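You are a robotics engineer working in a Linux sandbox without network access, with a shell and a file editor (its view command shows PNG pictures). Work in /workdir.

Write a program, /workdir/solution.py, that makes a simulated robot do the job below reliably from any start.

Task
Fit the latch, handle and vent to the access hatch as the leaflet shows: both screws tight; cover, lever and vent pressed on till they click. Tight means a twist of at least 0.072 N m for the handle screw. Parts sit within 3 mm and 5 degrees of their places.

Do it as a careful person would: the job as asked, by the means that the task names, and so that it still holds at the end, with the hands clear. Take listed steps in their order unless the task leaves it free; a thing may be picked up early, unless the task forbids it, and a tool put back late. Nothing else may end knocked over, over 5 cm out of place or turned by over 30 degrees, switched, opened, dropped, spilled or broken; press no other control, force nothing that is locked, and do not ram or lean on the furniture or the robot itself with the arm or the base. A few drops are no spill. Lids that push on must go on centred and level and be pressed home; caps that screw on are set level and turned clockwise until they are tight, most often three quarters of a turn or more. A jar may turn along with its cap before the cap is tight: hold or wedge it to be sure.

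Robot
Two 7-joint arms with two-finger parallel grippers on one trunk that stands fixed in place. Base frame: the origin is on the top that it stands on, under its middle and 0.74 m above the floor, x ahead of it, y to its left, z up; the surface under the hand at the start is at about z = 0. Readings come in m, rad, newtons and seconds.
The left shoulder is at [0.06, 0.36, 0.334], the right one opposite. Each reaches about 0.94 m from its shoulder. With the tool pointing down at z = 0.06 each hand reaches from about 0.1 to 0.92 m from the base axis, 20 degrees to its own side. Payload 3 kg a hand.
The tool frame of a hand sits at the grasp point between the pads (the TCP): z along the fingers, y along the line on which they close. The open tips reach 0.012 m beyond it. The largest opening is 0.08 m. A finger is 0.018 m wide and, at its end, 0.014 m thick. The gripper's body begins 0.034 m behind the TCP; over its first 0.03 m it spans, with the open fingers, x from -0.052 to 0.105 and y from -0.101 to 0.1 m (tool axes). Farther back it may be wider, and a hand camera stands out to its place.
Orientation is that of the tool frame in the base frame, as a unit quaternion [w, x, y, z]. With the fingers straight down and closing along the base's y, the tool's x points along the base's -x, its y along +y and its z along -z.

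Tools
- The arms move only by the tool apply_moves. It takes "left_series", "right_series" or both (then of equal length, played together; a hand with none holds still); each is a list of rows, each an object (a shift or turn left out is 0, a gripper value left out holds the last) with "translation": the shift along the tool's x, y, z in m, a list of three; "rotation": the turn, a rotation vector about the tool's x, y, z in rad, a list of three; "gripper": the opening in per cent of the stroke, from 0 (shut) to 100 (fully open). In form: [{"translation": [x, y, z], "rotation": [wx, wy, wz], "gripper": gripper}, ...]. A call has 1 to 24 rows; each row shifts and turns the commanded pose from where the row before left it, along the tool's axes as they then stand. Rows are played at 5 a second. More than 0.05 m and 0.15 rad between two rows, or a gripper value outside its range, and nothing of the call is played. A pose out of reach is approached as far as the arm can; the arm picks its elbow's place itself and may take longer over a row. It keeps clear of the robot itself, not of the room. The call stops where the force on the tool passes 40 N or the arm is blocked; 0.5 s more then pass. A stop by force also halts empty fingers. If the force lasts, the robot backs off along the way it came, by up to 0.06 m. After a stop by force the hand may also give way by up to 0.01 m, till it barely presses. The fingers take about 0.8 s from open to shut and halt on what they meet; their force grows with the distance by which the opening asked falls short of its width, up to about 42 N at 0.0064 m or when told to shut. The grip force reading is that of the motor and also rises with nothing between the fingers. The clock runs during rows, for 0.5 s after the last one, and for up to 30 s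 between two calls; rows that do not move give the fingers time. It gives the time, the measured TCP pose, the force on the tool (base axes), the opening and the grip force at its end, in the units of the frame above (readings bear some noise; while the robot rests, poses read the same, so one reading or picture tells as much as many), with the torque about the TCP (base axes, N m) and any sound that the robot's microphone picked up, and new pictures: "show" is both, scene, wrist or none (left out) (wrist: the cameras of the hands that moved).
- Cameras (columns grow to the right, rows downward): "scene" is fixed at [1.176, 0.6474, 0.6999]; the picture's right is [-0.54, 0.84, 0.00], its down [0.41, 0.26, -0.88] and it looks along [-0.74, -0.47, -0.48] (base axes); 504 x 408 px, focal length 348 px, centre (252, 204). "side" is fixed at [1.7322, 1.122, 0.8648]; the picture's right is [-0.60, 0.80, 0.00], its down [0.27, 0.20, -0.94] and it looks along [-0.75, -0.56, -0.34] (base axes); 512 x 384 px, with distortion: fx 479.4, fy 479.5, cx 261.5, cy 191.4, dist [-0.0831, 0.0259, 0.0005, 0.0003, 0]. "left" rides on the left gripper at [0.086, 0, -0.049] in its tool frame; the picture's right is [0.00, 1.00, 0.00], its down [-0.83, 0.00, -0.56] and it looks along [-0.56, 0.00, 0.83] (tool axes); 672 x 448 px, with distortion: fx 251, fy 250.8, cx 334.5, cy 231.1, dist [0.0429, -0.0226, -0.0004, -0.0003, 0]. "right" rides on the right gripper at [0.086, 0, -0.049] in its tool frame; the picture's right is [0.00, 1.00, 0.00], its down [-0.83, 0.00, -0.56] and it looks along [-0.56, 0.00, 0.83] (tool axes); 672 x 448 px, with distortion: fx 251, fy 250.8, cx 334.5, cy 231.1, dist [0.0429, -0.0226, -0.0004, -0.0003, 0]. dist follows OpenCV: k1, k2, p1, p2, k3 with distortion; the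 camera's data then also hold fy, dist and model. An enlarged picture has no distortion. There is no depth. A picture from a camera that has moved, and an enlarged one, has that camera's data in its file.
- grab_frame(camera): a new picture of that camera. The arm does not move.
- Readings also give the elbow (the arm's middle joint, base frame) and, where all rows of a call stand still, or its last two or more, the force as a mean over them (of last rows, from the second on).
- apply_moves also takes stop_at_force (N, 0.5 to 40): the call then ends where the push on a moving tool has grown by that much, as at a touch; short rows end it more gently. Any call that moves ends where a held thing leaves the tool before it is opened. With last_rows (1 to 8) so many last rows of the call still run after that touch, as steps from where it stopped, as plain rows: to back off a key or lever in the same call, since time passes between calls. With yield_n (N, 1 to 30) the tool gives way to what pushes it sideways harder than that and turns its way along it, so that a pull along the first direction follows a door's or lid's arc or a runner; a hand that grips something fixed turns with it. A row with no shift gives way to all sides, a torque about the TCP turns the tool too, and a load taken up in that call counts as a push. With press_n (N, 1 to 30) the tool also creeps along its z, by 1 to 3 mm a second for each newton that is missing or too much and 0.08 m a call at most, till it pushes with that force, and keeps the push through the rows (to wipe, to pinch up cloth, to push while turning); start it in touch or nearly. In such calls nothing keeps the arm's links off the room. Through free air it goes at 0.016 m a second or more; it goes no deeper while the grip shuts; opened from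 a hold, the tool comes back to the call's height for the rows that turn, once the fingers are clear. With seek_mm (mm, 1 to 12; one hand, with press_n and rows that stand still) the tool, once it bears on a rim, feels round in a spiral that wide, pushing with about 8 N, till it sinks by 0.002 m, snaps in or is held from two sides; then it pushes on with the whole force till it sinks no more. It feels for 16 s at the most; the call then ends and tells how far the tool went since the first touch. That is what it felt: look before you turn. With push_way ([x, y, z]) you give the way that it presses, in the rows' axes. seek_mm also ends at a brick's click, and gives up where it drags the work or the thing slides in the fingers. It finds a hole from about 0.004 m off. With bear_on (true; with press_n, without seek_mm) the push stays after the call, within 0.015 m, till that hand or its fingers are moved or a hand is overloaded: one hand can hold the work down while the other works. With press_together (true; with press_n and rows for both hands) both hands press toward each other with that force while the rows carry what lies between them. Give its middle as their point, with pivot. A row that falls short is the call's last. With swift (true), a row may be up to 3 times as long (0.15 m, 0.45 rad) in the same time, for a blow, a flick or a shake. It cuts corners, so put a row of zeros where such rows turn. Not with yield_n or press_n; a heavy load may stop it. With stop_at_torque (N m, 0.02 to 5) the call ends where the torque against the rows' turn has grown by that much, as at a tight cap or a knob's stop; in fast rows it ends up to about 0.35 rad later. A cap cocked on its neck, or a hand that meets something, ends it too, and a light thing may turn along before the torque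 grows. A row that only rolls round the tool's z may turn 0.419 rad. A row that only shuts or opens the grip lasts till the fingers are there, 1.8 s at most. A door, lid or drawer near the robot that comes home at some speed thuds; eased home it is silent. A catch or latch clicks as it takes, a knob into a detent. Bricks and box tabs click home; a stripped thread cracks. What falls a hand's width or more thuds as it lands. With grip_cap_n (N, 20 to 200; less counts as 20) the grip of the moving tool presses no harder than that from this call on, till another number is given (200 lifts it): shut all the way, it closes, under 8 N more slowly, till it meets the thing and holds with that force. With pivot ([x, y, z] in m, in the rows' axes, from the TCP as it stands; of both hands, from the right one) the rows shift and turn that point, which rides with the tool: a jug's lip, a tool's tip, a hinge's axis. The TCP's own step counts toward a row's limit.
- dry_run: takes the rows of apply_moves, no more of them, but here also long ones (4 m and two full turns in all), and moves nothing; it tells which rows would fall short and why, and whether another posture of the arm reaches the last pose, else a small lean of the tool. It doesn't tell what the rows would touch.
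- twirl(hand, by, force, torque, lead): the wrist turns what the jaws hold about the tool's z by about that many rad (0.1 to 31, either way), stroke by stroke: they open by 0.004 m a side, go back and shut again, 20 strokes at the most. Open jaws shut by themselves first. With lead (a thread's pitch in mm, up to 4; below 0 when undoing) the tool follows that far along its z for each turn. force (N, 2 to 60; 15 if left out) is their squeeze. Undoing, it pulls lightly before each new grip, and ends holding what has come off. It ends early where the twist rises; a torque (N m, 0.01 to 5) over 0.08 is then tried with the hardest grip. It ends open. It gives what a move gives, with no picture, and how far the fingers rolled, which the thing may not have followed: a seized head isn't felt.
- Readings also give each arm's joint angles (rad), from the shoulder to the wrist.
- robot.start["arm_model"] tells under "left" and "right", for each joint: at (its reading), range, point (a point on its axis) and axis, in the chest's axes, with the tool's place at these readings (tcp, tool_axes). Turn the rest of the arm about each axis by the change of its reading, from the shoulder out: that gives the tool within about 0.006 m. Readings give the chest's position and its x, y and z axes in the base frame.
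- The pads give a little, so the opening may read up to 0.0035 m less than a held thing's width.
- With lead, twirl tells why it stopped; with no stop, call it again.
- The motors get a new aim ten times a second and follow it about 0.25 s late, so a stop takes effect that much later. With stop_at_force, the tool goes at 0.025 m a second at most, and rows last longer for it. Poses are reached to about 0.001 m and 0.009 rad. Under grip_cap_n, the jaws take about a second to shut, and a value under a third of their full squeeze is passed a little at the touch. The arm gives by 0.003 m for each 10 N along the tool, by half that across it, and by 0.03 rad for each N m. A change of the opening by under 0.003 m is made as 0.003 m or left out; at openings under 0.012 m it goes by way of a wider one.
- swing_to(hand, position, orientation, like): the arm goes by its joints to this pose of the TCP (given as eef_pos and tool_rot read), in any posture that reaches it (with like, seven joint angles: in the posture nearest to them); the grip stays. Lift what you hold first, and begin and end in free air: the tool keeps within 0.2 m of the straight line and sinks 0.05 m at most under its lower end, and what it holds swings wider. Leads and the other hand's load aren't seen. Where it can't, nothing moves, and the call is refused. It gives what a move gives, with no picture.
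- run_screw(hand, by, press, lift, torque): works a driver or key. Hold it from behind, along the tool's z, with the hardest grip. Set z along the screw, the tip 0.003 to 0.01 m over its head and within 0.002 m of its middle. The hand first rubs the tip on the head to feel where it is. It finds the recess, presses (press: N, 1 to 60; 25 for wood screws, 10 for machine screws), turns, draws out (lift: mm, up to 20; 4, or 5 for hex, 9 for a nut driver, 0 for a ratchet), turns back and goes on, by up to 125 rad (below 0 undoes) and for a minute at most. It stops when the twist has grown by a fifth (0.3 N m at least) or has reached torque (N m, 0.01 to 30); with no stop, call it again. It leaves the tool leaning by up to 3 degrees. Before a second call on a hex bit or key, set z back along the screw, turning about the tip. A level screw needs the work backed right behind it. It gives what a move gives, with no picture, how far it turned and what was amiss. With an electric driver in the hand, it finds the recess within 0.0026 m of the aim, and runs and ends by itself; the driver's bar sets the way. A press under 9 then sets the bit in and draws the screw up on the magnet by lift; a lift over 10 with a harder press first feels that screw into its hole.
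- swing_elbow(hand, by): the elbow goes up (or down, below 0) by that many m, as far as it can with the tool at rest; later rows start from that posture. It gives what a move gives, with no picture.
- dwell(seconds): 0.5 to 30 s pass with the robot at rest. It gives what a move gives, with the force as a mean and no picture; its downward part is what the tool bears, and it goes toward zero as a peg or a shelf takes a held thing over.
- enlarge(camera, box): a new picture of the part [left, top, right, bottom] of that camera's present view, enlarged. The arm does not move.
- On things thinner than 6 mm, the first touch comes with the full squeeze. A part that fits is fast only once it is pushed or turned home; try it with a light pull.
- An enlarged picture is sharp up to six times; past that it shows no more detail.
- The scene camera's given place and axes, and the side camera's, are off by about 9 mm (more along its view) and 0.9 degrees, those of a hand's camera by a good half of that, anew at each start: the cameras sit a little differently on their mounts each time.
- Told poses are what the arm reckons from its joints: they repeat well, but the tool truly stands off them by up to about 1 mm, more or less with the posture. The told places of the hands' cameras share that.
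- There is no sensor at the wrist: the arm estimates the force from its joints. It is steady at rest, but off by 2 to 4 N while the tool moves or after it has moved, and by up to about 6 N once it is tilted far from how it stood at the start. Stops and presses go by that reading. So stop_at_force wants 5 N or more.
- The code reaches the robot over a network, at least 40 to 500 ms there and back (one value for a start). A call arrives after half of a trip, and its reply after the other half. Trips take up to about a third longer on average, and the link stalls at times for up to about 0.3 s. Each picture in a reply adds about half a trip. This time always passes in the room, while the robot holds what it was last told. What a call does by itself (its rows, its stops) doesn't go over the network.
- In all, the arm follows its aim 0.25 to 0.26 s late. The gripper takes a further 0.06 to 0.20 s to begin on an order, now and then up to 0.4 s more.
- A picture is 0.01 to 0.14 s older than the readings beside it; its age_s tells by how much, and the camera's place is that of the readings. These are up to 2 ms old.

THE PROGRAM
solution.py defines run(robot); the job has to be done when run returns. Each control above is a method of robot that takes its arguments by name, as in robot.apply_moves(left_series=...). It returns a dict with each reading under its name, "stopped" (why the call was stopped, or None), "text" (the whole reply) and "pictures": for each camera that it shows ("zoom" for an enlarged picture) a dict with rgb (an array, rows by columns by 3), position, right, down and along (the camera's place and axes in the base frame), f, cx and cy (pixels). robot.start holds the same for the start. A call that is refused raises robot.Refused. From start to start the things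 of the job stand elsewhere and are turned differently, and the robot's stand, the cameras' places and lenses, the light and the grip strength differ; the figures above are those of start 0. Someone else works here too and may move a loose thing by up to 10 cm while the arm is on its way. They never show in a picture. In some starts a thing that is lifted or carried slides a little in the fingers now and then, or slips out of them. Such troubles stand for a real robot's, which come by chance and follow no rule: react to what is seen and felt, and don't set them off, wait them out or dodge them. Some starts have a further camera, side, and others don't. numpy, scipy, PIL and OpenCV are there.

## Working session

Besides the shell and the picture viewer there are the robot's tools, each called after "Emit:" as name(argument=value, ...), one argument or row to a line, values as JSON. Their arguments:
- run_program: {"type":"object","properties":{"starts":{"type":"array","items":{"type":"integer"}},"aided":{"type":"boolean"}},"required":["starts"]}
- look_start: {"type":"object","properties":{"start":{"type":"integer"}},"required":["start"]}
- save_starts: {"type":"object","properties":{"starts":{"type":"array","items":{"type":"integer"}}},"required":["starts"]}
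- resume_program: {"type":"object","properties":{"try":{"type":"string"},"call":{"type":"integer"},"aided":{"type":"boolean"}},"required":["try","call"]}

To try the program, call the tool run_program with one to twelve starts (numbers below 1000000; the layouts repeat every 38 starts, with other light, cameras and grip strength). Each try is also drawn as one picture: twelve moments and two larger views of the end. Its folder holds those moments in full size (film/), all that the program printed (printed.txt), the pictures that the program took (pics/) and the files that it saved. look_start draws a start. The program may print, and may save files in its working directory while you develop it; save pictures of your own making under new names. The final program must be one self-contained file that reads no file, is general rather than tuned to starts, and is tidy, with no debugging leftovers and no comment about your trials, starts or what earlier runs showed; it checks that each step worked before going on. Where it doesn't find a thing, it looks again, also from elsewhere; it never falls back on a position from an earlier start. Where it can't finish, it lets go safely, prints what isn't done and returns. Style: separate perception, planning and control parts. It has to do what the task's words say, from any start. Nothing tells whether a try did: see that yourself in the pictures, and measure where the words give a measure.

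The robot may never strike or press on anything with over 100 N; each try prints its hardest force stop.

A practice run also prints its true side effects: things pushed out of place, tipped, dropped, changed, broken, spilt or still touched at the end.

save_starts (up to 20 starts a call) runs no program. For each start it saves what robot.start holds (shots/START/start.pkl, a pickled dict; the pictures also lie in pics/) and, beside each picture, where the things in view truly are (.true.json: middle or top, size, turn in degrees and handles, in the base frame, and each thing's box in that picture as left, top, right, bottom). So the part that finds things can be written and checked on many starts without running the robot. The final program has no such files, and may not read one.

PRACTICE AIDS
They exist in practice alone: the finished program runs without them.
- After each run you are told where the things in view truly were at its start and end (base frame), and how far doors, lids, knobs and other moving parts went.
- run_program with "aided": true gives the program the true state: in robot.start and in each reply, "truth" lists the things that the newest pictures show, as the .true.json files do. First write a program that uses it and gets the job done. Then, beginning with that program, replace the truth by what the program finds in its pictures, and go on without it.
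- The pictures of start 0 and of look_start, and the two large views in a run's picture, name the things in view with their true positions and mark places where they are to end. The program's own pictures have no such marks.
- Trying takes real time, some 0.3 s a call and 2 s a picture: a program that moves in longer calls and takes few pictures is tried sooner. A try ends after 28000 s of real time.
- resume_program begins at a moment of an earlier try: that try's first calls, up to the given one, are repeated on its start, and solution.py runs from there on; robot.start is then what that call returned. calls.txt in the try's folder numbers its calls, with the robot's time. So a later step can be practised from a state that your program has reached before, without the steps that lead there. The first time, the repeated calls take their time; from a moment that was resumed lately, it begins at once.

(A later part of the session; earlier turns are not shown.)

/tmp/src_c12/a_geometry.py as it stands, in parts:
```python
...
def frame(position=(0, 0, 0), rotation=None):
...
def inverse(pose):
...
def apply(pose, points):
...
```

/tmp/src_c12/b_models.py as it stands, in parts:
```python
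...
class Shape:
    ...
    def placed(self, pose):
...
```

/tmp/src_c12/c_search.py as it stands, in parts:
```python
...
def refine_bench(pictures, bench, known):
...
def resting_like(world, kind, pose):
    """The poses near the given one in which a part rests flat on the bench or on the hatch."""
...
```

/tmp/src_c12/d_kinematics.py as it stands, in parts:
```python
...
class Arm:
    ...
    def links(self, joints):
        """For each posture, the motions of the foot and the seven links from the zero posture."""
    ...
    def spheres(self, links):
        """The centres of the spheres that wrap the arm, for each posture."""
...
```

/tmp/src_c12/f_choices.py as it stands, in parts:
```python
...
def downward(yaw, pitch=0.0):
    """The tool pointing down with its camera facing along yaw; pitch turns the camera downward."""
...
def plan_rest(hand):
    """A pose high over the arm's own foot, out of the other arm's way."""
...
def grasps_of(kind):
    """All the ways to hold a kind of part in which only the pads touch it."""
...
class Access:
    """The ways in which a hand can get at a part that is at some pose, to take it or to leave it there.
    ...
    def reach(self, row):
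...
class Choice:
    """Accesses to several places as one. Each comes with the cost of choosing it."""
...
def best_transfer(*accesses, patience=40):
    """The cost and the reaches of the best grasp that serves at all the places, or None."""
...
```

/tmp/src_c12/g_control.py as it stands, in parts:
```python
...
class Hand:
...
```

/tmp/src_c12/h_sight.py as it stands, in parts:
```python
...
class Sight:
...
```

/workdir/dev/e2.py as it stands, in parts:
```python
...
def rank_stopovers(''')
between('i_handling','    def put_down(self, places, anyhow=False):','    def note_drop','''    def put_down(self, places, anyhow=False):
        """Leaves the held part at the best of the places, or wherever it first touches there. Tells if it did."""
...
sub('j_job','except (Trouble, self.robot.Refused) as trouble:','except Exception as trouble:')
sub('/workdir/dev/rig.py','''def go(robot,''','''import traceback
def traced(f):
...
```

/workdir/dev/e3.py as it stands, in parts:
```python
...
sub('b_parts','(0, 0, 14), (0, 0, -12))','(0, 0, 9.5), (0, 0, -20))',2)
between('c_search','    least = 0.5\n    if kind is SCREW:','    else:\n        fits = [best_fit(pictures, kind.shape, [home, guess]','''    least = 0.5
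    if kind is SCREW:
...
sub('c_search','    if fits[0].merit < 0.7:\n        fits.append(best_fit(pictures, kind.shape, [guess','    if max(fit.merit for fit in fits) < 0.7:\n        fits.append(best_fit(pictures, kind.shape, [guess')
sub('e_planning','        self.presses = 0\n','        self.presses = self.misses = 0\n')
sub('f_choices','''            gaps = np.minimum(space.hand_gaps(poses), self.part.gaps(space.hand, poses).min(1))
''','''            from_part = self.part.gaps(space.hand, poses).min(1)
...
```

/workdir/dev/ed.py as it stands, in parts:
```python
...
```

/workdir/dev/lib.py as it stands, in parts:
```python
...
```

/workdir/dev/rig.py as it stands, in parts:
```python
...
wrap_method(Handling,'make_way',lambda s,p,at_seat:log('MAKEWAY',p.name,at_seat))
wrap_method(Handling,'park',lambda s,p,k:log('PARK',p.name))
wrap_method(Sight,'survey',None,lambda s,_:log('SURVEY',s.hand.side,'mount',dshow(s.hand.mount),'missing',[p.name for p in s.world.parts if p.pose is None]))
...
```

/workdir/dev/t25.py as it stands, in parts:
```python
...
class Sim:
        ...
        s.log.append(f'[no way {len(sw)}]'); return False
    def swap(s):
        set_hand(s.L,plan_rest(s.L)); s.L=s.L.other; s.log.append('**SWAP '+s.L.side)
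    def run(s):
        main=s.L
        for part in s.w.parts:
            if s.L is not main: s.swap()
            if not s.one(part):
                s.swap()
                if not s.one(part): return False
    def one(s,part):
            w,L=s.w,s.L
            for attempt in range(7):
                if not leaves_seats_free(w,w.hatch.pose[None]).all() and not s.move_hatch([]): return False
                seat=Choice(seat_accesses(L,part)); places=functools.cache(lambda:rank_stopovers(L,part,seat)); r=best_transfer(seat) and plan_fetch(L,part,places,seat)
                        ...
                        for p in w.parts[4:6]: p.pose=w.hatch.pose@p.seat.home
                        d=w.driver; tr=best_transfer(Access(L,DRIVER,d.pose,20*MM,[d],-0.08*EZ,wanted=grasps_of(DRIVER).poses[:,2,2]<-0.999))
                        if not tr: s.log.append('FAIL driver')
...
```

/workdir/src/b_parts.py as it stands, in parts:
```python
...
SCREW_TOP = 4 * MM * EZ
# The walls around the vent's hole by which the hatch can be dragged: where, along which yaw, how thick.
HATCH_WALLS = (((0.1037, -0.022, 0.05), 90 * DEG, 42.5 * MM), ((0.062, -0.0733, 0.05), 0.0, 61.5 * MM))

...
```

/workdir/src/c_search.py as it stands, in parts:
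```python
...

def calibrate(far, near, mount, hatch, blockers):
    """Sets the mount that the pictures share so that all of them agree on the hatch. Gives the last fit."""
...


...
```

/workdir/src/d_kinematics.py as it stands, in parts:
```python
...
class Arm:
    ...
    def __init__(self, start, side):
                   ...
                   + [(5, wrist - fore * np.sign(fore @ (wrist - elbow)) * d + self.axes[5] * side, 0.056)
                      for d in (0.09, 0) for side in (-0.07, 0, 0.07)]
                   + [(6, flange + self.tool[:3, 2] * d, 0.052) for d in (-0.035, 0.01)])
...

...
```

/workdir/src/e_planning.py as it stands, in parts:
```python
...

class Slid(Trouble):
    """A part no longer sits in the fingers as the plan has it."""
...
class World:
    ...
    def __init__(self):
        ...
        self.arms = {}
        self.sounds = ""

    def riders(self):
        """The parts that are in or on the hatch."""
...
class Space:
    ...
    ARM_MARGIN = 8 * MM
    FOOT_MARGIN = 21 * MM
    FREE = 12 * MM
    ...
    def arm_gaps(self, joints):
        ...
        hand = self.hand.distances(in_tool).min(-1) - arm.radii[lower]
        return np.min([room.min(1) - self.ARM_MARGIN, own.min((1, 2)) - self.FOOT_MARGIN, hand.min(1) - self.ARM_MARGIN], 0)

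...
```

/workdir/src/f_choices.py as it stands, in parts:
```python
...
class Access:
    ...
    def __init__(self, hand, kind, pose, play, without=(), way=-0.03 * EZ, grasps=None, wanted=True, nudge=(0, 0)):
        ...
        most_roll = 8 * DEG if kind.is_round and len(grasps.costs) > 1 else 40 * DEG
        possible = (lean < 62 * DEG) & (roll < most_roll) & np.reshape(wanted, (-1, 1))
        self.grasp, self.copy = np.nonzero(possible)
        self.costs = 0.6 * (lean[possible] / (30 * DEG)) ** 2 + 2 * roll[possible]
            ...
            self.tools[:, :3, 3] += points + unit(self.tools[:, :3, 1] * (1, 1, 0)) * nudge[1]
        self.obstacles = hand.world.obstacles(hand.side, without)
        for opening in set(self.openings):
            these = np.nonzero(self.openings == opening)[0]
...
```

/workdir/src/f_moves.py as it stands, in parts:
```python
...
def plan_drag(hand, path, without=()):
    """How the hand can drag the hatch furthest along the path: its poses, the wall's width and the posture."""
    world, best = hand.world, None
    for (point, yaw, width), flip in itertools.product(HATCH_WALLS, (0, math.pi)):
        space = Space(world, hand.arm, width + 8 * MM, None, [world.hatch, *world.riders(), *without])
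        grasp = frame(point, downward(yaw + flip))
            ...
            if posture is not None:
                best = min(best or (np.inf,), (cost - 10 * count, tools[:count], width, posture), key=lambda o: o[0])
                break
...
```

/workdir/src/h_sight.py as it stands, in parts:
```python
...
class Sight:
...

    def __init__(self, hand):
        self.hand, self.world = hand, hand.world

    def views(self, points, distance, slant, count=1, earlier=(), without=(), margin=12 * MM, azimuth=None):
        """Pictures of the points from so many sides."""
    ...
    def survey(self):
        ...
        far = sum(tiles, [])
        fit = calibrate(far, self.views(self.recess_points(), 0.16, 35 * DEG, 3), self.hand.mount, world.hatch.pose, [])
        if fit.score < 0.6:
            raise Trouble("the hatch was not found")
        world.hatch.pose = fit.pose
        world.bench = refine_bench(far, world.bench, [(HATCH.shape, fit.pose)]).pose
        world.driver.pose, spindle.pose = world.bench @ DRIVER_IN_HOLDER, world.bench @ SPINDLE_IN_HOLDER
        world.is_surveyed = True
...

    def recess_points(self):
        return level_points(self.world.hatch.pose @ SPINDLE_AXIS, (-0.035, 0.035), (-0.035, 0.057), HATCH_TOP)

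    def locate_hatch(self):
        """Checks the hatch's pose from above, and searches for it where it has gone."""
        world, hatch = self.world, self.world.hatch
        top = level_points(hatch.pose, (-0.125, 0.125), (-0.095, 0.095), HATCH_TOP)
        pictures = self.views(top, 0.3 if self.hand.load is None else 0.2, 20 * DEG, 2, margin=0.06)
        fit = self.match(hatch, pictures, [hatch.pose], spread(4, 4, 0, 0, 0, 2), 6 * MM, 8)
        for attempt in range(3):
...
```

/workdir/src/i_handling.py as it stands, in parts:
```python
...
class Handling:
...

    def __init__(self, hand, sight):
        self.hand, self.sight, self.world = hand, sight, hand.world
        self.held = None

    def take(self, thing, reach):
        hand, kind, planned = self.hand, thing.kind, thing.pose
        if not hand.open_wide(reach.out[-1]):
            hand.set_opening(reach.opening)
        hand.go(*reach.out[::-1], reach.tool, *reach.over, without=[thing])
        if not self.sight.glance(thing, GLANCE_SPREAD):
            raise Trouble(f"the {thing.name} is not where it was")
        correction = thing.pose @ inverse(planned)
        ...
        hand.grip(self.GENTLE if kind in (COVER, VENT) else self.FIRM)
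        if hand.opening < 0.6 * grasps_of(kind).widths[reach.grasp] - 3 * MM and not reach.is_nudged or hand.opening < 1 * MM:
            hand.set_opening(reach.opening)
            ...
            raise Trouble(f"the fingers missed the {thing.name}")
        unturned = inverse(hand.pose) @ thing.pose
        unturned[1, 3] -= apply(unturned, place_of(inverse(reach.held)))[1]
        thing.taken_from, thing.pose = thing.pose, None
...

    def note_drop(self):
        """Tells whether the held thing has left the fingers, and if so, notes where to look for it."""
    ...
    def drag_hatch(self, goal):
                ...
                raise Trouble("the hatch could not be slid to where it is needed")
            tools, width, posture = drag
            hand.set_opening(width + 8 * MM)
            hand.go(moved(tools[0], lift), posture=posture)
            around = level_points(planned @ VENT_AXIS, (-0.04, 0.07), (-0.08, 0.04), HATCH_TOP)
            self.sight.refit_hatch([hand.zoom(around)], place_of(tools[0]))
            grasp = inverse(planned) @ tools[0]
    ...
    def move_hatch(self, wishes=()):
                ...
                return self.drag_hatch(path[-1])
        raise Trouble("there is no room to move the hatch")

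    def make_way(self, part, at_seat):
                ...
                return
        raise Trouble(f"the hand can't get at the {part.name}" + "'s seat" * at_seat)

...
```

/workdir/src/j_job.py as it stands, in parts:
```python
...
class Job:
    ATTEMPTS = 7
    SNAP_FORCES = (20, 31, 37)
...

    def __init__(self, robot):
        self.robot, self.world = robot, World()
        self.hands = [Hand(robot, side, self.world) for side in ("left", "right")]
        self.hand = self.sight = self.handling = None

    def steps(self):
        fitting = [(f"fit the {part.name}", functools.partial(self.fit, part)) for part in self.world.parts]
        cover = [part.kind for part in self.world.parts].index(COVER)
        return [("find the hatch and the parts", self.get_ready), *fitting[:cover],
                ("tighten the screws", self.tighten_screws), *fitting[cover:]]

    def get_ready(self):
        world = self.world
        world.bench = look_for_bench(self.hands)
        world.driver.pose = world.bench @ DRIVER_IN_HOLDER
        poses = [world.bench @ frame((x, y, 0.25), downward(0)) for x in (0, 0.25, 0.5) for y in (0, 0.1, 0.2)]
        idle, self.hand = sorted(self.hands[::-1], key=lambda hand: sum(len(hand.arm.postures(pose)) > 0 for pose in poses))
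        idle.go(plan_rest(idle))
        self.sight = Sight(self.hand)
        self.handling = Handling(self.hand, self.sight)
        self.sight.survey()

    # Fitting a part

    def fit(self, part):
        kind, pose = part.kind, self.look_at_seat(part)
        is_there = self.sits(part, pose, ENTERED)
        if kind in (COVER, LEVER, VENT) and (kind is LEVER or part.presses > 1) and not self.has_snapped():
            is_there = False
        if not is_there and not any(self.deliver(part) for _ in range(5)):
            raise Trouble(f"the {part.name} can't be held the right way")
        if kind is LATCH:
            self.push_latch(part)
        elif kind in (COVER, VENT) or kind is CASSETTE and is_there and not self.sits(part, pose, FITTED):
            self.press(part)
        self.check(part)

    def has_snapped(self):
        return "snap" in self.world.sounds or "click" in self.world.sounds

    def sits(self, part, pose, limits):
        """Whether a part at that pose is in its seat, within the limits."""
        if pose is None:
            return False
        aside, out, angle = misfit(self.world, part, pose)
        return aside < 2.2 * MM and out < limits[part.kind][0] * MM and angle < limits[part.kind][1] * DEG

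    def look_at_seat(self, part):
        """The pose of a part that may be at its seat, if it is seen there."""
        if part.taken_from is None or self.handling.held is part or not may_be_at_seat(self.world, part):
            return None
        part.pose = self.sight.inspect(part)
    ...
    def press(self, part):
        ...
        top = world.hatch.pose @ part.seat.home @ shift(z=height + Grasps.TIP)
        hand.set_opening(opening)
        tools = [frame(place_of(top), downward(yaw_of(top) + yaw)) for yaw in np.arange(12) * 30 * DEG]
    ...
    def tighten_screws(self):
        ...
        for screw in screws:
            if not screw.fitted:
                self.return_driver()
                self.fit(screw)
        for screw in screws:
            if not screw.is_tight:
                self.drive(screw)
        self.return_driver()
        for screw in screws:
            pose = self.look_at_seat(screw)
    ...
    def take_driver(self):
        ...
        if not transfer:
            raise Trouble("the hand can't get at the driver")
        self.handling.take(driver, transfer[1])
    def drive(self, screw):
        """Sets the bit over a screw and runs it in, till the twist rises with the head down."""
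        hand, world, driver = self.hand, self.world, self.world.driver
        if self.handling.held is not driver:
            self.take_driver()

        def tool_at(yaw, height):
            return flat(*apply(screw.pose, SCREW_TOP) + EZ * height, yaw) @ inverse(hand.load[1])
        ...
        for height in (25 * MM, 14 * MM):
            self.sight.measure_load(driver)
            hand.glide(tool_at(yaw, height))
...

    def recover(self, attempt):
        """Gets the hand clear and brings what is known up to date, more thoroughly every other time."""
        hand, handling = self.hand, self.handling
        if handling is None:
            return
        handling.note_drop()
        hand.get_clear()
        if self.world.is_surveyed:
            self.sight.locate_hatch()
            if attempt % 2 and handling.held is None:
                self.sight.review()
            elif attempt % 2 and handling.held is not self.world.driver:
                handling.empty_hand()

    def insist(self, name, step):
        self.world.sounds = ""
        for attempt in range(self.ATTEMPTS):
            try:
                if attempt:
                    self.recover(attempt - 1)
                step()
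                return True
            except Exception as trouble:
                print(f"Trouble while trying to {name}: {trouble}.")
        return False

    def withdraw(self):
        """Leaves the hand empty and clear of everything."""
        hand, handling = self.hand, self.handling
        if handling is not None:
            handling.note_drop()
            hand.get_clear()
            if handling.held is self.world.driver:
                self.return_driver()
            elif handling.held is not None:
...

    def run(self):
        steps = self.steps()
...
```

```bash
cd /workdir; ls runs/035_start139/ runs/035_start139/film; ls runs/035_start139/pics | tail -5; cd dev; cat > t66.py <<'E'
from t25 import *
from t41 import why,detail
w,L,T=full_world(25); w.is_surveyed=True; T['spindle'].pose=None
for p in w.parts[4:6]: p.pose=resting_like(w,SCREW,p.pose)[0]
for key in('screw0','screw1'):
    part=T[key]; seat=Choice(seat_accesses(L,part)); r=plan_fetch(L,part,functools.cache(lambda:rank_stopovers(L,part,seat)),seat)
    print(key,bx(w,part.middle),r and (lean(r),r.is_nudged,r.cost,show(inverse(w.bench)@r.tool),[show(inverse(w.bench)@o)[0] for o in r.out]))
    if r:
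        D=Solids(DRIVER.shape.placed(w.driver.pose)); sp=Space(w,L.arm,r.opening,None,[part]); q=sp.best_posture(L.joints,r.tool,*r.over)[0]
        print(' hand-driver',(D.gaps(sp.hand,[r.tool])*1000).round(),q.round(2)); c=L.arm.spheres(L.arm.links(q[None]))[0]; print(' arm-driver',((D.distances(c).min(-1)-L.arm.radii)*1000).round()[10:])
E
OMP_NUM_THREADS=1 python3 t66.py; cat o2
```

```text
runs/035_start139/:
calls.txt
film
film.png
pics
printed.txt
solution.py

runs/035_start139/film:
00_0s.png
01_26s.png
02_68s.png
03_100s.png
04_149s.png
05_190s.png
06_268s.png
07_334s.png
08_489s.png
09_635s.png
10_828s.png
11_905s.png
460_zoom.png
462_zoom.json
462_zoom.png
465_zoom.json
465_zoom.png
screw0 [17, 69] ('29', True, np.float64(5.502479613767672), (array([-13.27,  73.06,  14.67]), array([134.67,  87.28, -35.03])), [array([-13.27,  73.06,  94.67])])
 hand-driver [[30. 30. 30. 30. 30. 30. 30. 30. 30. 30. 23. 30. 30. 30. 30.]] [-0.39  0.7   0.46  2.58 -2.22 -0.22  0.22]
 arm-driver [303. 250. 205. 215. 183. 169. 181. 155. 143. 110.  89.]
screw1 [-36, 67] ('29', True, np.float64(8.138677105128282), (array([-26.87,  62.64,  14.67]), array([ 70.61, 135.83, -18.37])), [array([-26.87,  62.64, 184.67])])
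 hand-driver [[30. 30. 30. 30. 30. 30. 30. 30. 30. 30. 26. 30. 30. 30. 30.]] [ 1.61  0.35 -0.65  2.84  2.81  0.52 -2.72]
 arm-driver [255. 187. 121.  66.  68. 105.  10.  15.  68. 106.  84.]
2 park latch [520, -30] park cassette [535, 60] HATCH [15. 60.] 75 (spi:45/45) spi:45/45 (fir:8/7) fir:46/38 (sec:38/38) sec:46/38 (lev:22/23) <45/45> lev:0/0 68s
4 spi:15/15 c5 (fir:8/8) fir:46/37 (sec:16/16) sec:46/37 (lev:7/8) <45/45> lev:0/0 43s
5 (fir:1/1) fir:46/37 way:second screw HATCH [60.  0.] 0 (sec:8/8) sec:46/38 (lev:10/8) <45/45> lev:0/0 way:vent HATCH [-15.  30.] 15 67s
6 spi:23/22 (fir:1/1) fir:46/37 (sec:0/0) sec:46/37 (lev:8/15) <30/60> lev:7/8 ven:23/22 47s
7 spi:23/22 c6 way:cassette HATCH [-0. 45.] 30 cas:30/30 (fir:1/1) fir:46/37 (sec:8/8) sec:46/37 (lev:8/7) <30/60> lev:0/0 76s
8 spi:22/23 (fir:1/1) fir:46/37 (sec:31/31) sec:46/37 <45/45> lev:7/8 41s
```

```bash
cd /workdir/dev; cat > t67.py <<'E'
from t61 import *
R=[o for o in out if int(o[0][:3])>=26 and o[3]=='left' and o[4][3]>2.65]
S=sp('x_start0','left'); arm=S.arm
print('wrist in tool',apply(inverse(arm.tool),arm.wrist).round(3),'axes',arm.axes.round(1).tolist(),'shoulder',arm.shoulder,'wrist',arm.wrist,'elbow',arm.elbow,'tool',arm.tool[:3].round(2).tolist())
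J=np.array([o[4] for o in R]); bad=np.array([2*('blocked' in str(o[7])) + ('meet the' in str(o[8])) for o in R])
links=arm.links(J); C=arm.spheres(links); outer=np.nonzero(arm.sphere_links>=5)[0]; inner=np.nonzero(arm.sphere_links<=1)[0]
D=np.linalg.norm(C[:,outer,None]-C[:,None,inner],axis=-1)-arm.radii[outer,None]-arm.radii[inner]
print('OK minima (rows outer, cols inner)'); print((D[bad==0].min(0)*1000).round().astype(int))
for i in np.nonzero(bad)[0]:
    k=np.argsort(D[i].ravel())[:3]; print(bad[i],R[i][0][-3:],R[i][1],[(int(a//len(inner)),int(a%len(inner)),round(D[i].ravel()[a]*1000)) for a in k])
E
python3 t67.py
```

```text
wrist in tool [ 0.088 -0.    -0.207] axes [[0.0, 0.0, -1.0], [0.0, 1.0, -0.0], [0.0, -0.0, -1.0], [0.0, 1.0, -0.0], [-0.0, -0.0, -1.0], [0.0, 1.0, -0.0], [-0.0, -0.0, -1.0]] shoulder [0.0601 0.3601 0.334 ] wrist [0.0601 0.3601 1.0341] elbow [0.1426 0.3601 0.6501] tool [[1.0, 0.0, 0.0, -0.03], [-0.0, 1.0, 0.0, 0.36], [-0.0, -0.0, 1.0, 1.24]]
OK minima (rows outer, cols inner)
[[173 209 255 141 138]
 [138 181 232  88  84]
 [105 165 215  47  43]
 [ 44  95 137   7   0]
 [ 74 117 172  37  32]
 [ 61 114 174  11 -18]
 [ 14  29  76  30  21]
 [ 48  57  96  53  49]
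 [ 39  58 103  30   8]
 [ 52  87 139   8   7]
 [ 54  73 114   7   6]]
1 t12 83 [(9, 4, 17), (10, 4, 26), (5, 4, 37)]
1 t78 199 [(3, 4, 11), (10, 4, 15), (9, 4, 19)]
1 t78 347 [(3, 4, 15), (9, 4, 16), (10, 4, 18)]
2 t83 296 [(3, 3, 18), (6, 3, 43), (9, 3, 48)]
1 t80 199 [(3, 4, 11), (6, 4, 38), (6, 0, 60)]
2 127 335 [(3, 3, 16), (6, 3, 43), (4, 3, 81)]
2 127 351 [(3, 3, 14), (6, 3, 41), (9, 3, 75)]
1 135 76 [(10, 4, 11), (9, 4, 12), (5, 4, 21)]
1 135 89 [(5, 4, -23), (8, 4, 1), (9, 4, 13)]
1 135 99 [(10, 4, 9), (9, 4, 13), (5, 4, 63)]
1 135 100 [(10, 4, 9), (9, 4, 13), (5, 4, 63)]
1 135 105 [(5, 4, 9), (9, 4, 14), (10, 4, 17)]
1 135 148 [(5, 4, -16), (8, 4, 7), (9, 4, 12)]
1 135 158 [(10, 4, 9), (9, 4, 12), (5, 4, 65)]
1 135 159 [(10, 4, 9), (9, 4, 12), (5, 4, 65)]
1 135 164 [(5, 4, 6), (9, 4, 13), (10, 4, 17)]
1 135 207 [(5, 4, -13), (8, 4, 10), (9, 4, 13)]
1 135 217 [(10, 4, 9), (9, 4, 13), (5, 4, 62)]
1 135 218 [(10, 4, 9), (9, 4, 13), (5, 4, 62)]
1 135 223 [(5, 4, 7), (9, 4, 14), (10, 4, 18)]
1 135 268 [(9, 4, 16), (5, 4, 17), (10, 4, 20)]
1 135 269 [(9, 4, 16), (5, 4, 17), (10, 4, 20)]
1 135 270 [(9, 4, 16), (5, 4, 17), (10, 4, 20)]
```

```bash
cd /workdir/dev; cat >> t67.py <<'E'
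loc=np.einsum('nji,nkj->nki',links[:,1,:3,:3],C[:,outer]-arm.shoulder)
rad=np.hypot(loc[...,0],loc[...,2]); ax=np.abs(loc[...,1])
for r,h,e in ((.07,.13,.07),(.06,.13,.0),(.06,.13,.02),(.06,.13,.04),(.065,.14,.02),(.05,.14,.02),(.07,.12,.02)):
    b=np.stack([rad-(r-e),ax-(h-e)],-1); d=np.linalg.norm(np.maximum(b,0),axis=-1)+np.minimum(b.max(-1),0)-e-arm.radii[outer]
    d*=1000; fork=d[:,[3,6]].min(1); hous=d[:,[9,10]].min(1)
    print((r,h,e),'fork bad',np.sort(fork[bad>0])[:6].round(),'ok',np.sort(fork[bad==0])[:14].round()); print('     housing bad',np.sort(hous[bad>0])[[0,5,10,15,17,18]].round(),'ok',np.sort(hous[bad==0])[[0,2,5,10,20,30,50,80]].round())
E
python3 t67.py | tail -14; cat o2 | tail -n +7
```

```text
(0.07, 0.13, 0.07) fork bad [11. 11. 14. 15. 16. 18.] ok [0. 1. 3. 5. 5. 6. 6. 6. 6. 7. 7. 7. 7. 8.]
     housing bad [ 9.  9. 13. 16. 16. 17.] ok [ 6.  7.  8.  9. 13. 18. 20. 23.]
(0.06, 0.13, 0.0) fork bad [-11.  -8.  -7.   0.   6.   8.] ok [-12. -12. -11. -11. -10.  -6.  -4.  -4.  -4.  -4.  -3.  -2.  -2.  -2.]
     housing bad [-13. -10.  12.  13.  13.  14.] ok [-16. -16. -12.  -4.  -1.   4.   8.  12.]
(0.06, 0.13, 0.02) fork bad [-3. -1.  1.  6.  7.  8.] ok [-7. -6. -6. -4. -3. -2. -0.  0.  1.  1.  3.  3.  3.  3.]
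     housing bad [-5. -4. 12. 13. 13. 14.] ok [-8. -7. -5. -0.  7.  9. 11. 17.]
(0.06, 0.13, 0.04) fork bad [ 6.  7.  9. 10. 11. 12.] ok [-0.  1.  1.  4.  4.  5.  5.  6.  6.  6.  7.  7.  7.  7.]
     housing bad [ 3.  3. 13. 13. 14. 14.] ok [ 1.  1.  3.  5. 12. 15. 16. 22.]
(0.065, 0.14, 0.02) fork bad [-13. -10. -10.  -6.  -4.  -2.] ok [-17. -17. -15. -15. -12. -11. -10.  -9.  -7.  -7.  -7.  -6.  -6.  -6.]
     housing bad [-16. -15.   2.   3.   3.   4.] ok [-18. -18. -16. -11.  -4.  -2.   2.   6.]
(0.05, 0.14, 0.02) fork bad [-3. -2. -1. -0.  2.  4.] ok [-9. -9. -5. -4. -2. -2. -2. -1. -1. -1. -1. -0.  1.  1.]
     housing bad [-7. -6.  2.  3.  3.  4.] ok [-8. -7. -7. -4.  3.  4.  8. 11.]
(0.07, 0.12, 0.02) fork bad [-3.  0.  5. 12. 16. 18.] ok [-11.  -8.  -6.  -6.  -5.  -5.  -4.  -4.  -4.  -3.  -2.  -2.  -1.  -1.]
     housing bad [-2.  1. 22. 23. 23. 24.] ok [-7. -6. -3. -1.  7. 13. 16. 22.]
10 (spi:45/45) spi:45/45 (fir:0/0) fir:46/38 (sec:8/8) sec:46/38 (lev:16/8) <45/45> lev:0/0 50s
11 spi:23/23 c6 (fir:8/7) fir:46/38 (sec:31/31) sec:46/38 (lev:60/30) <45/45> lev:0/0 44s
14 spi:22/23 c6 (fir:1/1) fir:46/38 (sec:1/1) sec:46/38 (lev:14/8) <45/45> lev:0/0 36s
```

```bash
cd /workdir/dev; pkill -f t25.py; python3 - <<'E'
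from ed import *
sub('d_kinematics',"for d in (0.09, 0) for side in (-0.07, 0, 0.07)]","for d in (0.09, 0) for side in (-0.07, 0, 0.03)]")
sub('e_planning',"FOOT_MARGIN = 21 * MM","FOOT_MARGIN = 18 * MM")
sub('e_planning',"own.min((1, 2)) - self.FOOT_MARGIN, hand.min(1) - self.ARM_MARGIN], 0)","own.min((1, 2)) - self.FOOT_MARGIN, hand.min(1)], 0)")
sub('e_planning','''class Slid(Trouble):''','''class Cramped(Trouble):
    """The working hand has no room, and nothing that it could move would give it any."""


class Slid(Trouble):''')
sub('e_planning','''        self.sounds = ""
''','''        self.sounds = ""
        self.mishaps = []
''')
sub('f_choices','''        possible = (lean < 62 * DEG) & (roll < most_roll) & np.reshape(wanted, (-1, 1))
''','''        # Pinched by its ends, a part that is askew would be turned away instead of into line.
        wanted = wanted & ((grasps.widths < 1.6 * kind.radius) | (nudge[0] == 0))
        possible = (lean < 62 * DEG) & (roll < most_roll) & wanted[:, None]
''')
sub('f_choices','''        self.obstacles = hand.world.obstacles(hand.side, without)
        for opening''','''        for tool in hand.world.mishaps:
            self.costs[(np.einsum("nij,ij->n", self.tools[:, :3, :3], tool[:3, :3]) > 2.93)
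                       & (np.linalg.norm(self.tools[:, :3, 3] - tool[:3, 3], axis=1) < 15 * MM)] = np.inf
        self.obstacles = hand.world.obstacles(hand.side, without)
        for opening''')
sub('b_parts','''# The walls around the vent's hole by which the hatch can be dragged: where, along which yaw, how thick.
HATCH_WALLS = (((0.1037, -0.022, 0.05), 90 * DEG, 42.5 * MM), ((0.062, -0.0733, 0.05), 0.0, 61.5 * MM))''',
'''# The walls around the hatch's holes by which it can be dragged: where, along which yaw, and the opening to do it with.
HATCH_WALLS = (((0.1037, -0.022, 0.05), 90 * DEG, 50.5 * MM), ((0.062, -0.0733, 0.05), 0.0, 69.5 * MM),
               ((-0.062, 0.0725, 0.058), 0.0, 55 * MM), ((-0.0995, 0.038, 0.058), 90 * DEG, 61 * MM))''')
sub('f_moves',"its poses, the wall's width and the posture.","its poses, its opening and the posture.")
sub('f_moves',"for (point, yaw, width), flip in itertools.product(HATCH_WALLS, (0, math.pi)):\n        space = Space(world, hand.arm, width + 8 * MM,","for (point, yaw, opening), flip in itertools.product(HATCH_WALLS, (0, math.pi)):\n        space = Space(world, hand.arm, opening,")
sub('f_moves',"(cost - 10 * count, tools[:count], width, posture), key=lambda o: o[0])","(cost + 400 * point[2] - 10 * count, tools[:count], opening, posture),\n                           key=lambda option: option[0])")
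sub('i_handling',"tools, width, posture = drag","tools, opening, posture = drag")
sub('i_handling',"hand.set_opening(width + 8 * MM)","hand.set_opening(opening)",2)
sub('i_handling','''            around = level_points(planned @ VENT_AXIS, (-0.04, 0.07), (-0.08, 0.04), HATCH_TOP)
''','''            around = level_points(frame((*tools[0][:2, 3], 0)), (-0.065, 0.065), (-0.065, 0.065), HATCH_TOP)
''')
sub('i_handling','''        hand, kind, planned = self.hand, thing.kind, thing.pose
        if not hand.open_wide(reach.out[-1]):
            hand.set_opening(reach.opening)
        hand.go(*reach.out[::-1], reach.tool, *reach.over, without=[thing])
''','''        hand, kind, planned = self.hand, thing.kind, thing.pose
        if not hand.open_wide(reach.out[-1]):
            hand.set_opening(reach.opening)
        self.world.mishaps.append(reach.tool)
        hand.go(*reach.out[::-1], reach.tool, *reach.over, without=[thing])
''')
sub('i_handling',"        if hand.opening < 0.6 * grasps_of(kind).widths[reach.grasp] - 3 * MM and not reach.is_nudged or hand.opening < 1 * MM:","        if hand.opening < max(0.5 * grasps_of(kind).widths[reach.grasp] - 3 * MM, 1 * MM):")
sub('i_handling','''        unturned = inverse(hand.pose) @ thing.pose
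''','''        self.world.mishaps.pop()
        unturned = inverse(hand.pose) @ thing.pose
''')
sub('i_handling','''    def take(self, thing, reach):
''','''    def take(self, thing, reach):
        """Takes a thing and measures how it is held. Till it is gripped, the reach counts as one to avoid."""
''')
sub('i_handling','raise Trouble("there is no room to move the hatch")','raise Cramped("there is no room to move the hatch")')
sub('i_handling','''raise Trouble(f"the hand can't get at the {part.name}" + "'s seat" * at_seat)''','''raise Cramped(f"the hand can't get at the {part.name}" + "'s seat" * at_seat)''')
# sight
sub('h_sight','''        self.hand, self.world = hand, hand.world
''','''        self.hand, self.world = hand, hand.world
        self.is_calibrated = False
''')
sub('h_sight','''        fit = calibrate(far, self.views(self.recess_points(), 0.16, 35 * DEG, 3), self.hand.mount, world.hatch.pose, [])
        if fit.score < 0.6:
            raise Trouble("the hatch was not found")
        world.hatch.pose = fit.pose
        world.bench = refine_bench(far, world.bench, [(HATCH.shape, fit.pose)]).pose
''','''        self.calibrate(far)
        world.bench = refine_bench(far, world.bench, [(HATCH.shape, world.hatch.pose)]).pose
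''')
sub('h_sight','''    def recess_points(self):
        return level_points(self.world.hatch.pose @ SPINDLE_AXIS, (-0.035, 0.035), (-0.035, 0.057), HATCH_TOP)

    def locate_hatch(self):
        """Checks the hatch's pose from above, and searches for it where it has gone."""
        world, hatch = self.world, self.world.hatch
        top = level_points(hatch.pose, (-0.125, 0.125), (-0.095, 0.095), HATCH_TOP)
        pictures = self.views(top, 0.3 if self.hand.load is None else 0.2, 20 * DEG, 2, margin=0.06)
''','''    def hatch_views(self, count):
        top = level_points(self.world.hatch.pose, (-0.125, 0.125), (-0.095, 0.095), HATCH_TOP)
        return self.views(top, 0.3 if self.hand.load is None else 0.2, 20 * DEG, count, margin=0.06)

    def calibrate(self, far=()):
        """Finds the error of the camera's mount, by the hatch as it is seen from afar and from close by."""
        world, pose = self.world, self.world.hatch.pose
        riders = [solid for part in world.riders() for solid in part.kind.shape.placed(part.pose)]
        detail = (level_points(pose @ VENT_AXIS, (-0.03, 0.065), (-0.075, 0.03), HATCH_TOP) if riders
                  else level_points(pose @ SPINDLE_AXIS, (-0.035, 0.035), (-0.035, 0.057), HATCH_TOP))
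        fit = fit_mount(far or self.hatch_views(5), self.views(detail, 0.16, 35 * DEG, 3), self.hand.mount, pose, riders)
        if fit.score < 0.6:
            raise Trouble("the hatch was not found")
        world.move_hatch(fit.pose)
        self.is_calibrated = True

    def locate_hatch(self):
        """Checks the hatch's pose from above, and searches for it where it has gone."""
        world, hatch, pictures = self.world, self.world.hatch, self.hatch_views(2)
''')
sub('c_search',"def calibrate(far, near, mount, hatch, blockers):","def fit_mount(far, near, mount, hatch, blockers):")
# job
between('j_job',"    def __init__(self, robot):","    def steps(self):",'''    def __init__(self, robot):
        self.robot, self.world = robot, World()
        self.pair = [Handling(Hand(robot, side, self.world)) for side in ("right", "left")]
        self.handling = self.pair[0]
        self.cramps = 0

    @property
    def hand(self):
        return self.handling.hand

    @property
    def sight(self):
        return self.handling.sight

''')
between('j_job',"    def get_ready(self):","    # Fitting a part",'''    def get_ready(self):
        world = self.world
        world.bench = look_for_bench([handling.hand for handling in self.pair[::-1]])
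        world.driver.pose = world.bench @ DRIVER_IN_HOLDER
        poses = [world.bench @ frame((x, y, 0.25), downward(0)) for x in (0, 0.25, 0.5) for y in (0, 0.1, 0.2)]
        self.pair.sort(key=lambda handling: sum(len(handling.hand.arm.postures(pose)) > 0 for pose in poses))
        idle, self.handling = self.pair
        idle.rest()
        self.sight.survey()

    # Sharing the work between the hands

    def roles(self):
        """The helping and the working hand. They swap after every second time that the work was cramped."""
        return self.pair[::-1] if self.cramps // 2 % 2 else self.pair

    def use(self, handling):
        if handling is not self.handling:
            self.handling.rest()
            self.handling = handling
        if not self.sight.is_calibrated:
            self.sight.calibrate()

    def give_driver(self, holder):
        """Sees to it that the driver is in that hand, or else in its holder."""
        for handling in self.pair:
            if handling.held is self.world.driver and handling is not holder:
                self.use(handling)
                self.return_driver()
        if holder is not None and holder.held is not self.world.driver:
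            self.use(holder)
            self.take_driver()

    def arrange_for_fitting(self):
        """Where the work was cramped, the helping hand holds the tall driver out of the way."""
        helper, worker = self.roles()
        self.give_driver(helper if self.cramps % 2 or helper.held is self.world.driver else None)
        self.use(worker)

''')
sub('j_job','''    def fit(self, part):
        kind, pose''','''    def fit(self, part):
        self.arrange_for_fitting()
        kind, pose''')
sub('j_job','''            if not screw.fitted:
                self.return_driver()
                self.fit(screw)
        for screw in screws:
            if not screw.is_tight:
                self.drive(screw)
        self.return_driver()
''','''            if not screw.fitted:
                self.fit(screw)
        for screw in screws:
            if not screw.is_tight:
                self.drive(screw)
        self.give_driver(None)
''')
sub('j_job','''        hand, world, driver = self.hand, self.world, self.world.driver
        if self.handling.held is not driver:
            self.take_driver()

''','''        worker = self.roles()[1]
        self.give_driver(worker)
        self.use(worker)
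        hand, world, driver = self.hand, self.world, self.world.driver

''')
sub('j_job','''        if self.handling.held is not driver:
            return
        self.sight.measure_load(driver)''','''        self.sight.measure_load(driver)''')
sub('j_job','''raise Trouble("the hand can't get at the driver")''','''raise Cramped("the hand can't get at the driver")''')
between('j_job',"    def recover(self, attempt):","    def run(self):",'''    def recover(self, attempt):
        """Gets the hand clear and brings what is known up to date, more thoroughly every other time."""
        hand, handling = self.hand, self.handling
        handling.note_drop()
        hand.get_clear()
        if self.world.is_surveyed and self.sight.is_calibrated:
            self.sight.locate_hatch()
            if attempt % 2 and handling.held is None:
                self.sight.review()
            elif attempt % 2 and handling.held is not self.world.driver:
                handling.empty_hand()

    def insist(self, name, step):
        self.world.sounds, self.cramps = "", 0
        for attempt in range(self.ATTEMPTS):
            try:
                if attempt:
                    self.recover(attempt - 1)
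                step()
                return True
            except Exception as trouble:
                print(f"Trouble while trying to {name}: {trouble}.")
                if isinstance(trouble, Cramped) or len(self.world.mishaps) > 2:
                    self.cramps += 1
                    self.world.mishaps.clear()
        return False

    def withdraw(self):
        """Leaves both hands empty and clear of everything."""
        self.handling.put_away()
        self.give_driver(None)
        self.hand.get_clear()

''')
sub('j_job',"    ATTEMPTS = 7","    ATTEMPTS = 10")
sub('i_handling','''    def __init__(self, hand, sight):
        self.hand, self.sight, self.world = hand, sight, hand.world
''','''    def __init__(self, hand):
        self.hand, self.sight, self.world = hand, Sight(hand), hand.world
''')
sub('i_handling','''    def note_drop(self):''','''    def put_away(self):
        """Lifts the hand into free air, without any part in it."""
        self.note_drop()
        self.hand.get_clear()
        if self.held in self.world.parts:
            self.empty_hand()
            self.hand.get_clear()

    def rest(self):
        """Takes the hand out of the other one's way. It keeps the driver if it holds it."""
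        self.put_away()
        self.hand.go(self.hand.space().lifted(plan_rest(self.hand)))

    def note_drop(self):''')
sub('/workdir/dev/rig.py',"wrap_method(Handling,'park',","wrap_method(Handling,'rest',lambda s:log('REST',s.hand.side,s.held and s.held.name))\nwrap_method(Sight,'calibrate',None,lambda s,*a:log('CALIB',s.hand.side,dshow(s.hand.mount)))\nwrap_method(Handling,'park',")
between('/workdir/dev/t25.py',"    def swap(s):","    def one(s,part):",'''    def swap(s):
        set_hand(s.L,plan_rest(s.L)); s.L=s.L.other; s.log.append('**SWAP '+s.L.side)
    def run(s):
        main=s.L; s.dp=s.w.driver.pose
        for part in s.w.parts:
            if s.L is not main: s.swap()
            if part.kind is COVER: s.w.driver.pose=s.dp
            for cramps in range(4):
                if cramps==2: s.swap(); s.w.driver.pose=s.dp
                if cramps%2: s.w.driver.pose=None; s.log.append('**LIFT')
                if s.one(part): break
            else: return False
''')
sub('/workdir/dev/t25.py',"tr=best_transfer(Access(L,DRIVER,d.pose,","tr=best_transfer(Access(L,DRIVER,s.dp,")
E
grep -n "calibrate(" *.py | head -5; OMP_NUM_THREADS=1 nohup python3 t25.py 21 3 20 31 18 2 0 25 > o1 2>&1 &
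cd /workdir/dev; OMP_NUM_THREADS=1 nohup python3 t25.py 22 15 10 13 16 9 1 24 > o2 2>&1 &
cd /workdir/dev; grep -n "spindle" ../runs/034_start130/log.txt | grep -v "measure_load\|confirm" | cut -c1-170 | head -50
```

```text
t33.py:8:        f=calibrate(P['tile'],P['recess'],D['m'],h,[]); t=tpose('hatch',D['by']['access hatch'])
25:STEP 2 fit the spindle real 311
27:  #95 t188 TAKE spindle lean 7 open 16  tcp [0.0 0.4 30.0]
28:  #97 t192 15 glance spindle s0.85 sh0.82 d [1.0 1.0 1.2][-0.0 0.0 -2.3]
30:Trouble while trying to fit the spindle: the spindle slipped out of the fingers.
33:  #112 t219 TAKE spindle lean 22 open 16  tcp [0.0 1.1 29.8]
34:  #114 t223 18 glance spindle s0.86 sh0.82 d [0.7 1.7 0.5][0.0 0.0 -0.9]
79:Trouble while trying to fit the spindle: the spindle does not go into its seat.
83:  #204 t327 LETGO spindle lean 0 F [0.8 0.4 1.1] at [-40.2 -41.8 101.7][18.1 -9.5 -58.8]
86:  #221 t353 TAKE spindle lean 7 open 16  tcp [9.9 -0.0 -28.3]
87:  #223 t364 45 glance spindle s0.85 sh1.00 d [0.1 -0.2 0.1][0.0 0.0 -0.1]
91:  #232 t377 LETGO spindle lean 7 F [-0.7 -0.5 1.7] at [44.6 50.4 59.9][-23.1 -87.4 -23.8]
93:  #239 t387 TAKE spindle lean 0 open 16  tcp [10.0 -0.0 27.0]
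94:  #241 t399 49 glance spindle s0.86 sh1.00 d [0.1 0.3 -0.7][0.0 0.0 -0.0]
98:  #250 t412 LETGO spindle lean 0 F [-0.7 -0.1 0.5] at [44.9 50.1 60.4][-23.6 -87.8 -23.2]
100:  #257 t421 TAKE spindle lean 0 open 16  tcp [9.7 0.0 0.0]
101:  #259 t433 53 glance spindle s0.85 sh1.00 d [0.0 0.6 -0.5][0.0 0.0 0.1]
105:  #268 t446 LETGO spindle lean 0 F [0.1 0.7 0.8] at [45.7 49.8 59.7][-23.6 -87.7 -23.1]
107:  #275 t455 TAKE spindle lean 0 open 16  tcp [9.7 0.0 0.0]
108:  #277 t467 57 glance spindle s0.86 sh1.00 d [-0.3 0.4 -0.5][0.0 0.0 0.1]
112:  #286 t480 LETGO spindle lean 0 F [0.2 0.5 0.4] at [45.2 50.3 60.4][-0.0 -90.4 0.2]
114:  #293 t489 TAKE spindle lean 0 open 16  tcp [9.7 -0.0 -0.0]
115:  #295 t501 61 glance spindle s0.75 sh1.00 d [-0.4 0.3 -0.6][0.0 0.0 0.1]
119:  #304 t514 LETGO spindle lean 0 F [-0.1 0.3 0.3] at [44.6 50.3 59.8][-23.4 -87.5 -23.5]
121:  #311 t523 TAKE spindle lean 0 open 16  tcp [9.7 0.0 0.0]
122:  #313 t535 65 glance spindle s0.86 sh1.00 d [-0.3 0.5 -0.6][0.0 0.0 -0.0]
126:  #322 t548 LETGO spindle lean 0 F [0.3 0.4 0.6] at [45.1 50.1 60.6][0.5 -90.6 -0.2]
128:  #329 t557 TAKE spindle lean 0 open 16  tcp [9.7 -0.0 -0.0]
129:  #331 t570 69 glance spindle s0.79 sh1.00 d [-0.3 -0.1 -0.5][0.0 0.0 0.2]
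133:  #340 t583 LETGO spindle lean 0 F [-1.3 -1.0 0.3] at [44.9 50.3 59.7][-23.3 -87.5 -23.5]
135:  #347 t592 TAKE spindle lean 0 open 16  tcp [9.7 -0.0 -0.0]
136:  #349 t604 73 glance spindle s0.88 sh1.00 d [-0.2 0.6 -0.5][0.0 0.0 -0.0]
140:  #358 t617 LETGO spindle lean 0 F [-0.6 1.0 1.2] at [45.0 49.8 60.4][-0.0 -90.6 0.1]
142:  #365 t626 TAKE spindle lean 0 open 16  tcp [9.7 -0.0 -0.0]
143:  #367 t637 77 glance spindle s0.79 sh0.95 d [-0.3 0.3 -0.9][0.0 0.0 -0.0]
147:  #376 t650 LETGO spindle lean 0 F [-0.7 0.6 1.4] at [45.2 50.8 59.8][-23.2 -87.5 -23.8]
148:Trouble while trying to fit the spindle: the spindle could not be got into the right grip.
151:  #387 t668 TAKE spindle lean 0 open 16  tcp [9.7 -0.0 -0.0]
152:  #389 t677 82 glance spindle s0.86 sh1.00 d [-0.3 0.9 -0.6][-0.0 -0.0 0.1]
154:Trouble while trying to fit the spindle: the spindle slipped out of the fingers.
156:  #422 t731 84 review spindle s0.42 sh1.00 d [0.7 -0.6 -0.1][0.0 -0.1 0.1]
166:  #426 t739 TAKE spindle lean 0 open 16  tcp [11.0 0.0 0.0]
167:  #428 t751 94 glance spindle s0.87 sh0.95 d [0.1 0.5 -0.2][0.0 0.0 0.1]
171:  #437 t764 LETGO spindle lean 0 F [-1.0 1.3 1.2] at [45.5 50.0 60.2][-0.4 -90.5 -0.1]
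173:  #444 t773 TAKE spindle lean 0 open 16  tcp [9.7 -0.0 -0.0]
174:  #446 t785 98 glance spindle s0.75 sh1.00 d [-0.5 -0.1 -0.2][0.0 0.0 0.2]
178:  #455 t797 LETGO spindle lean 1 F [-0.3 0.2 0.9] at [44.8 50.5 59.7][-0.4 -89.9 -0.1]
180:  #462 t807 TAKE spindle lean 0 open 16  tcp [9.7 -0.0 -0.0]
181:  #464 t819 102 glance spindle s0.72 sh1.00 d [-0.6 -0.2 -0.5][0.0 0.0 0.3]
185:  #473 t832 LETGO spindle lean 0 F [-0.5 0.2 0.5] at [45.1 50.7 59.9][0.0 -90.3 -0.1]
187:  #480 t841 TAKE spindle lean 0 open 16  tcp [9.7 -0.0 -0.0]
```

```bash
cd /workdir/dev; tail -n 60 o1; echo ------; tail -n 60 o2; pgrep -af t25; wc -l ../src/*.py
```

```text
21 spi:45/45 c11 (fir:1/1) fir:46/38 (sec:1/1) sec:46/38 (lev:15/15) <45/45> lev:0/0 40s
3 park latch [520, 15] HATCH [ 45. 120.] 15 spi:45/45 c11 way:first screw HATCH [  0. -30.] 0 (fir:1/1) fir:46/38 way:second screw [no way 1] FAIL second screw **LIFT (sec:14/14) sec:46/38 (lev:37/52) <30/60> lev:0/0 56s
------
22 spi:23/23 c6 way:first screw [no way 2] FAIL first screw **LIFT (fir:16/16) fir:46/38 (sec:7/7) sec:46/38 way:lever [no way 0] FAIL lever **LIFT (lev:7/7) <38/52> lev:7/7 42s
   127 ../src/a_geometry.py
    99 ../src/b_models.py
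   189 ../src/b_parts.py
   246 ../src/c_perception.py
   357 ../src/c_search.py
   109 ../src/d_kinematics.py
   296 ../src/e_planning.py
   227 ../src/f_choices.py
   318 ../src/f_moves.py
   153 ../src/g_control.py
   271 ../src/h_sight.py
   198 ../src/i_handling.py
   366 ../src/j_job.py
  2956 total
```

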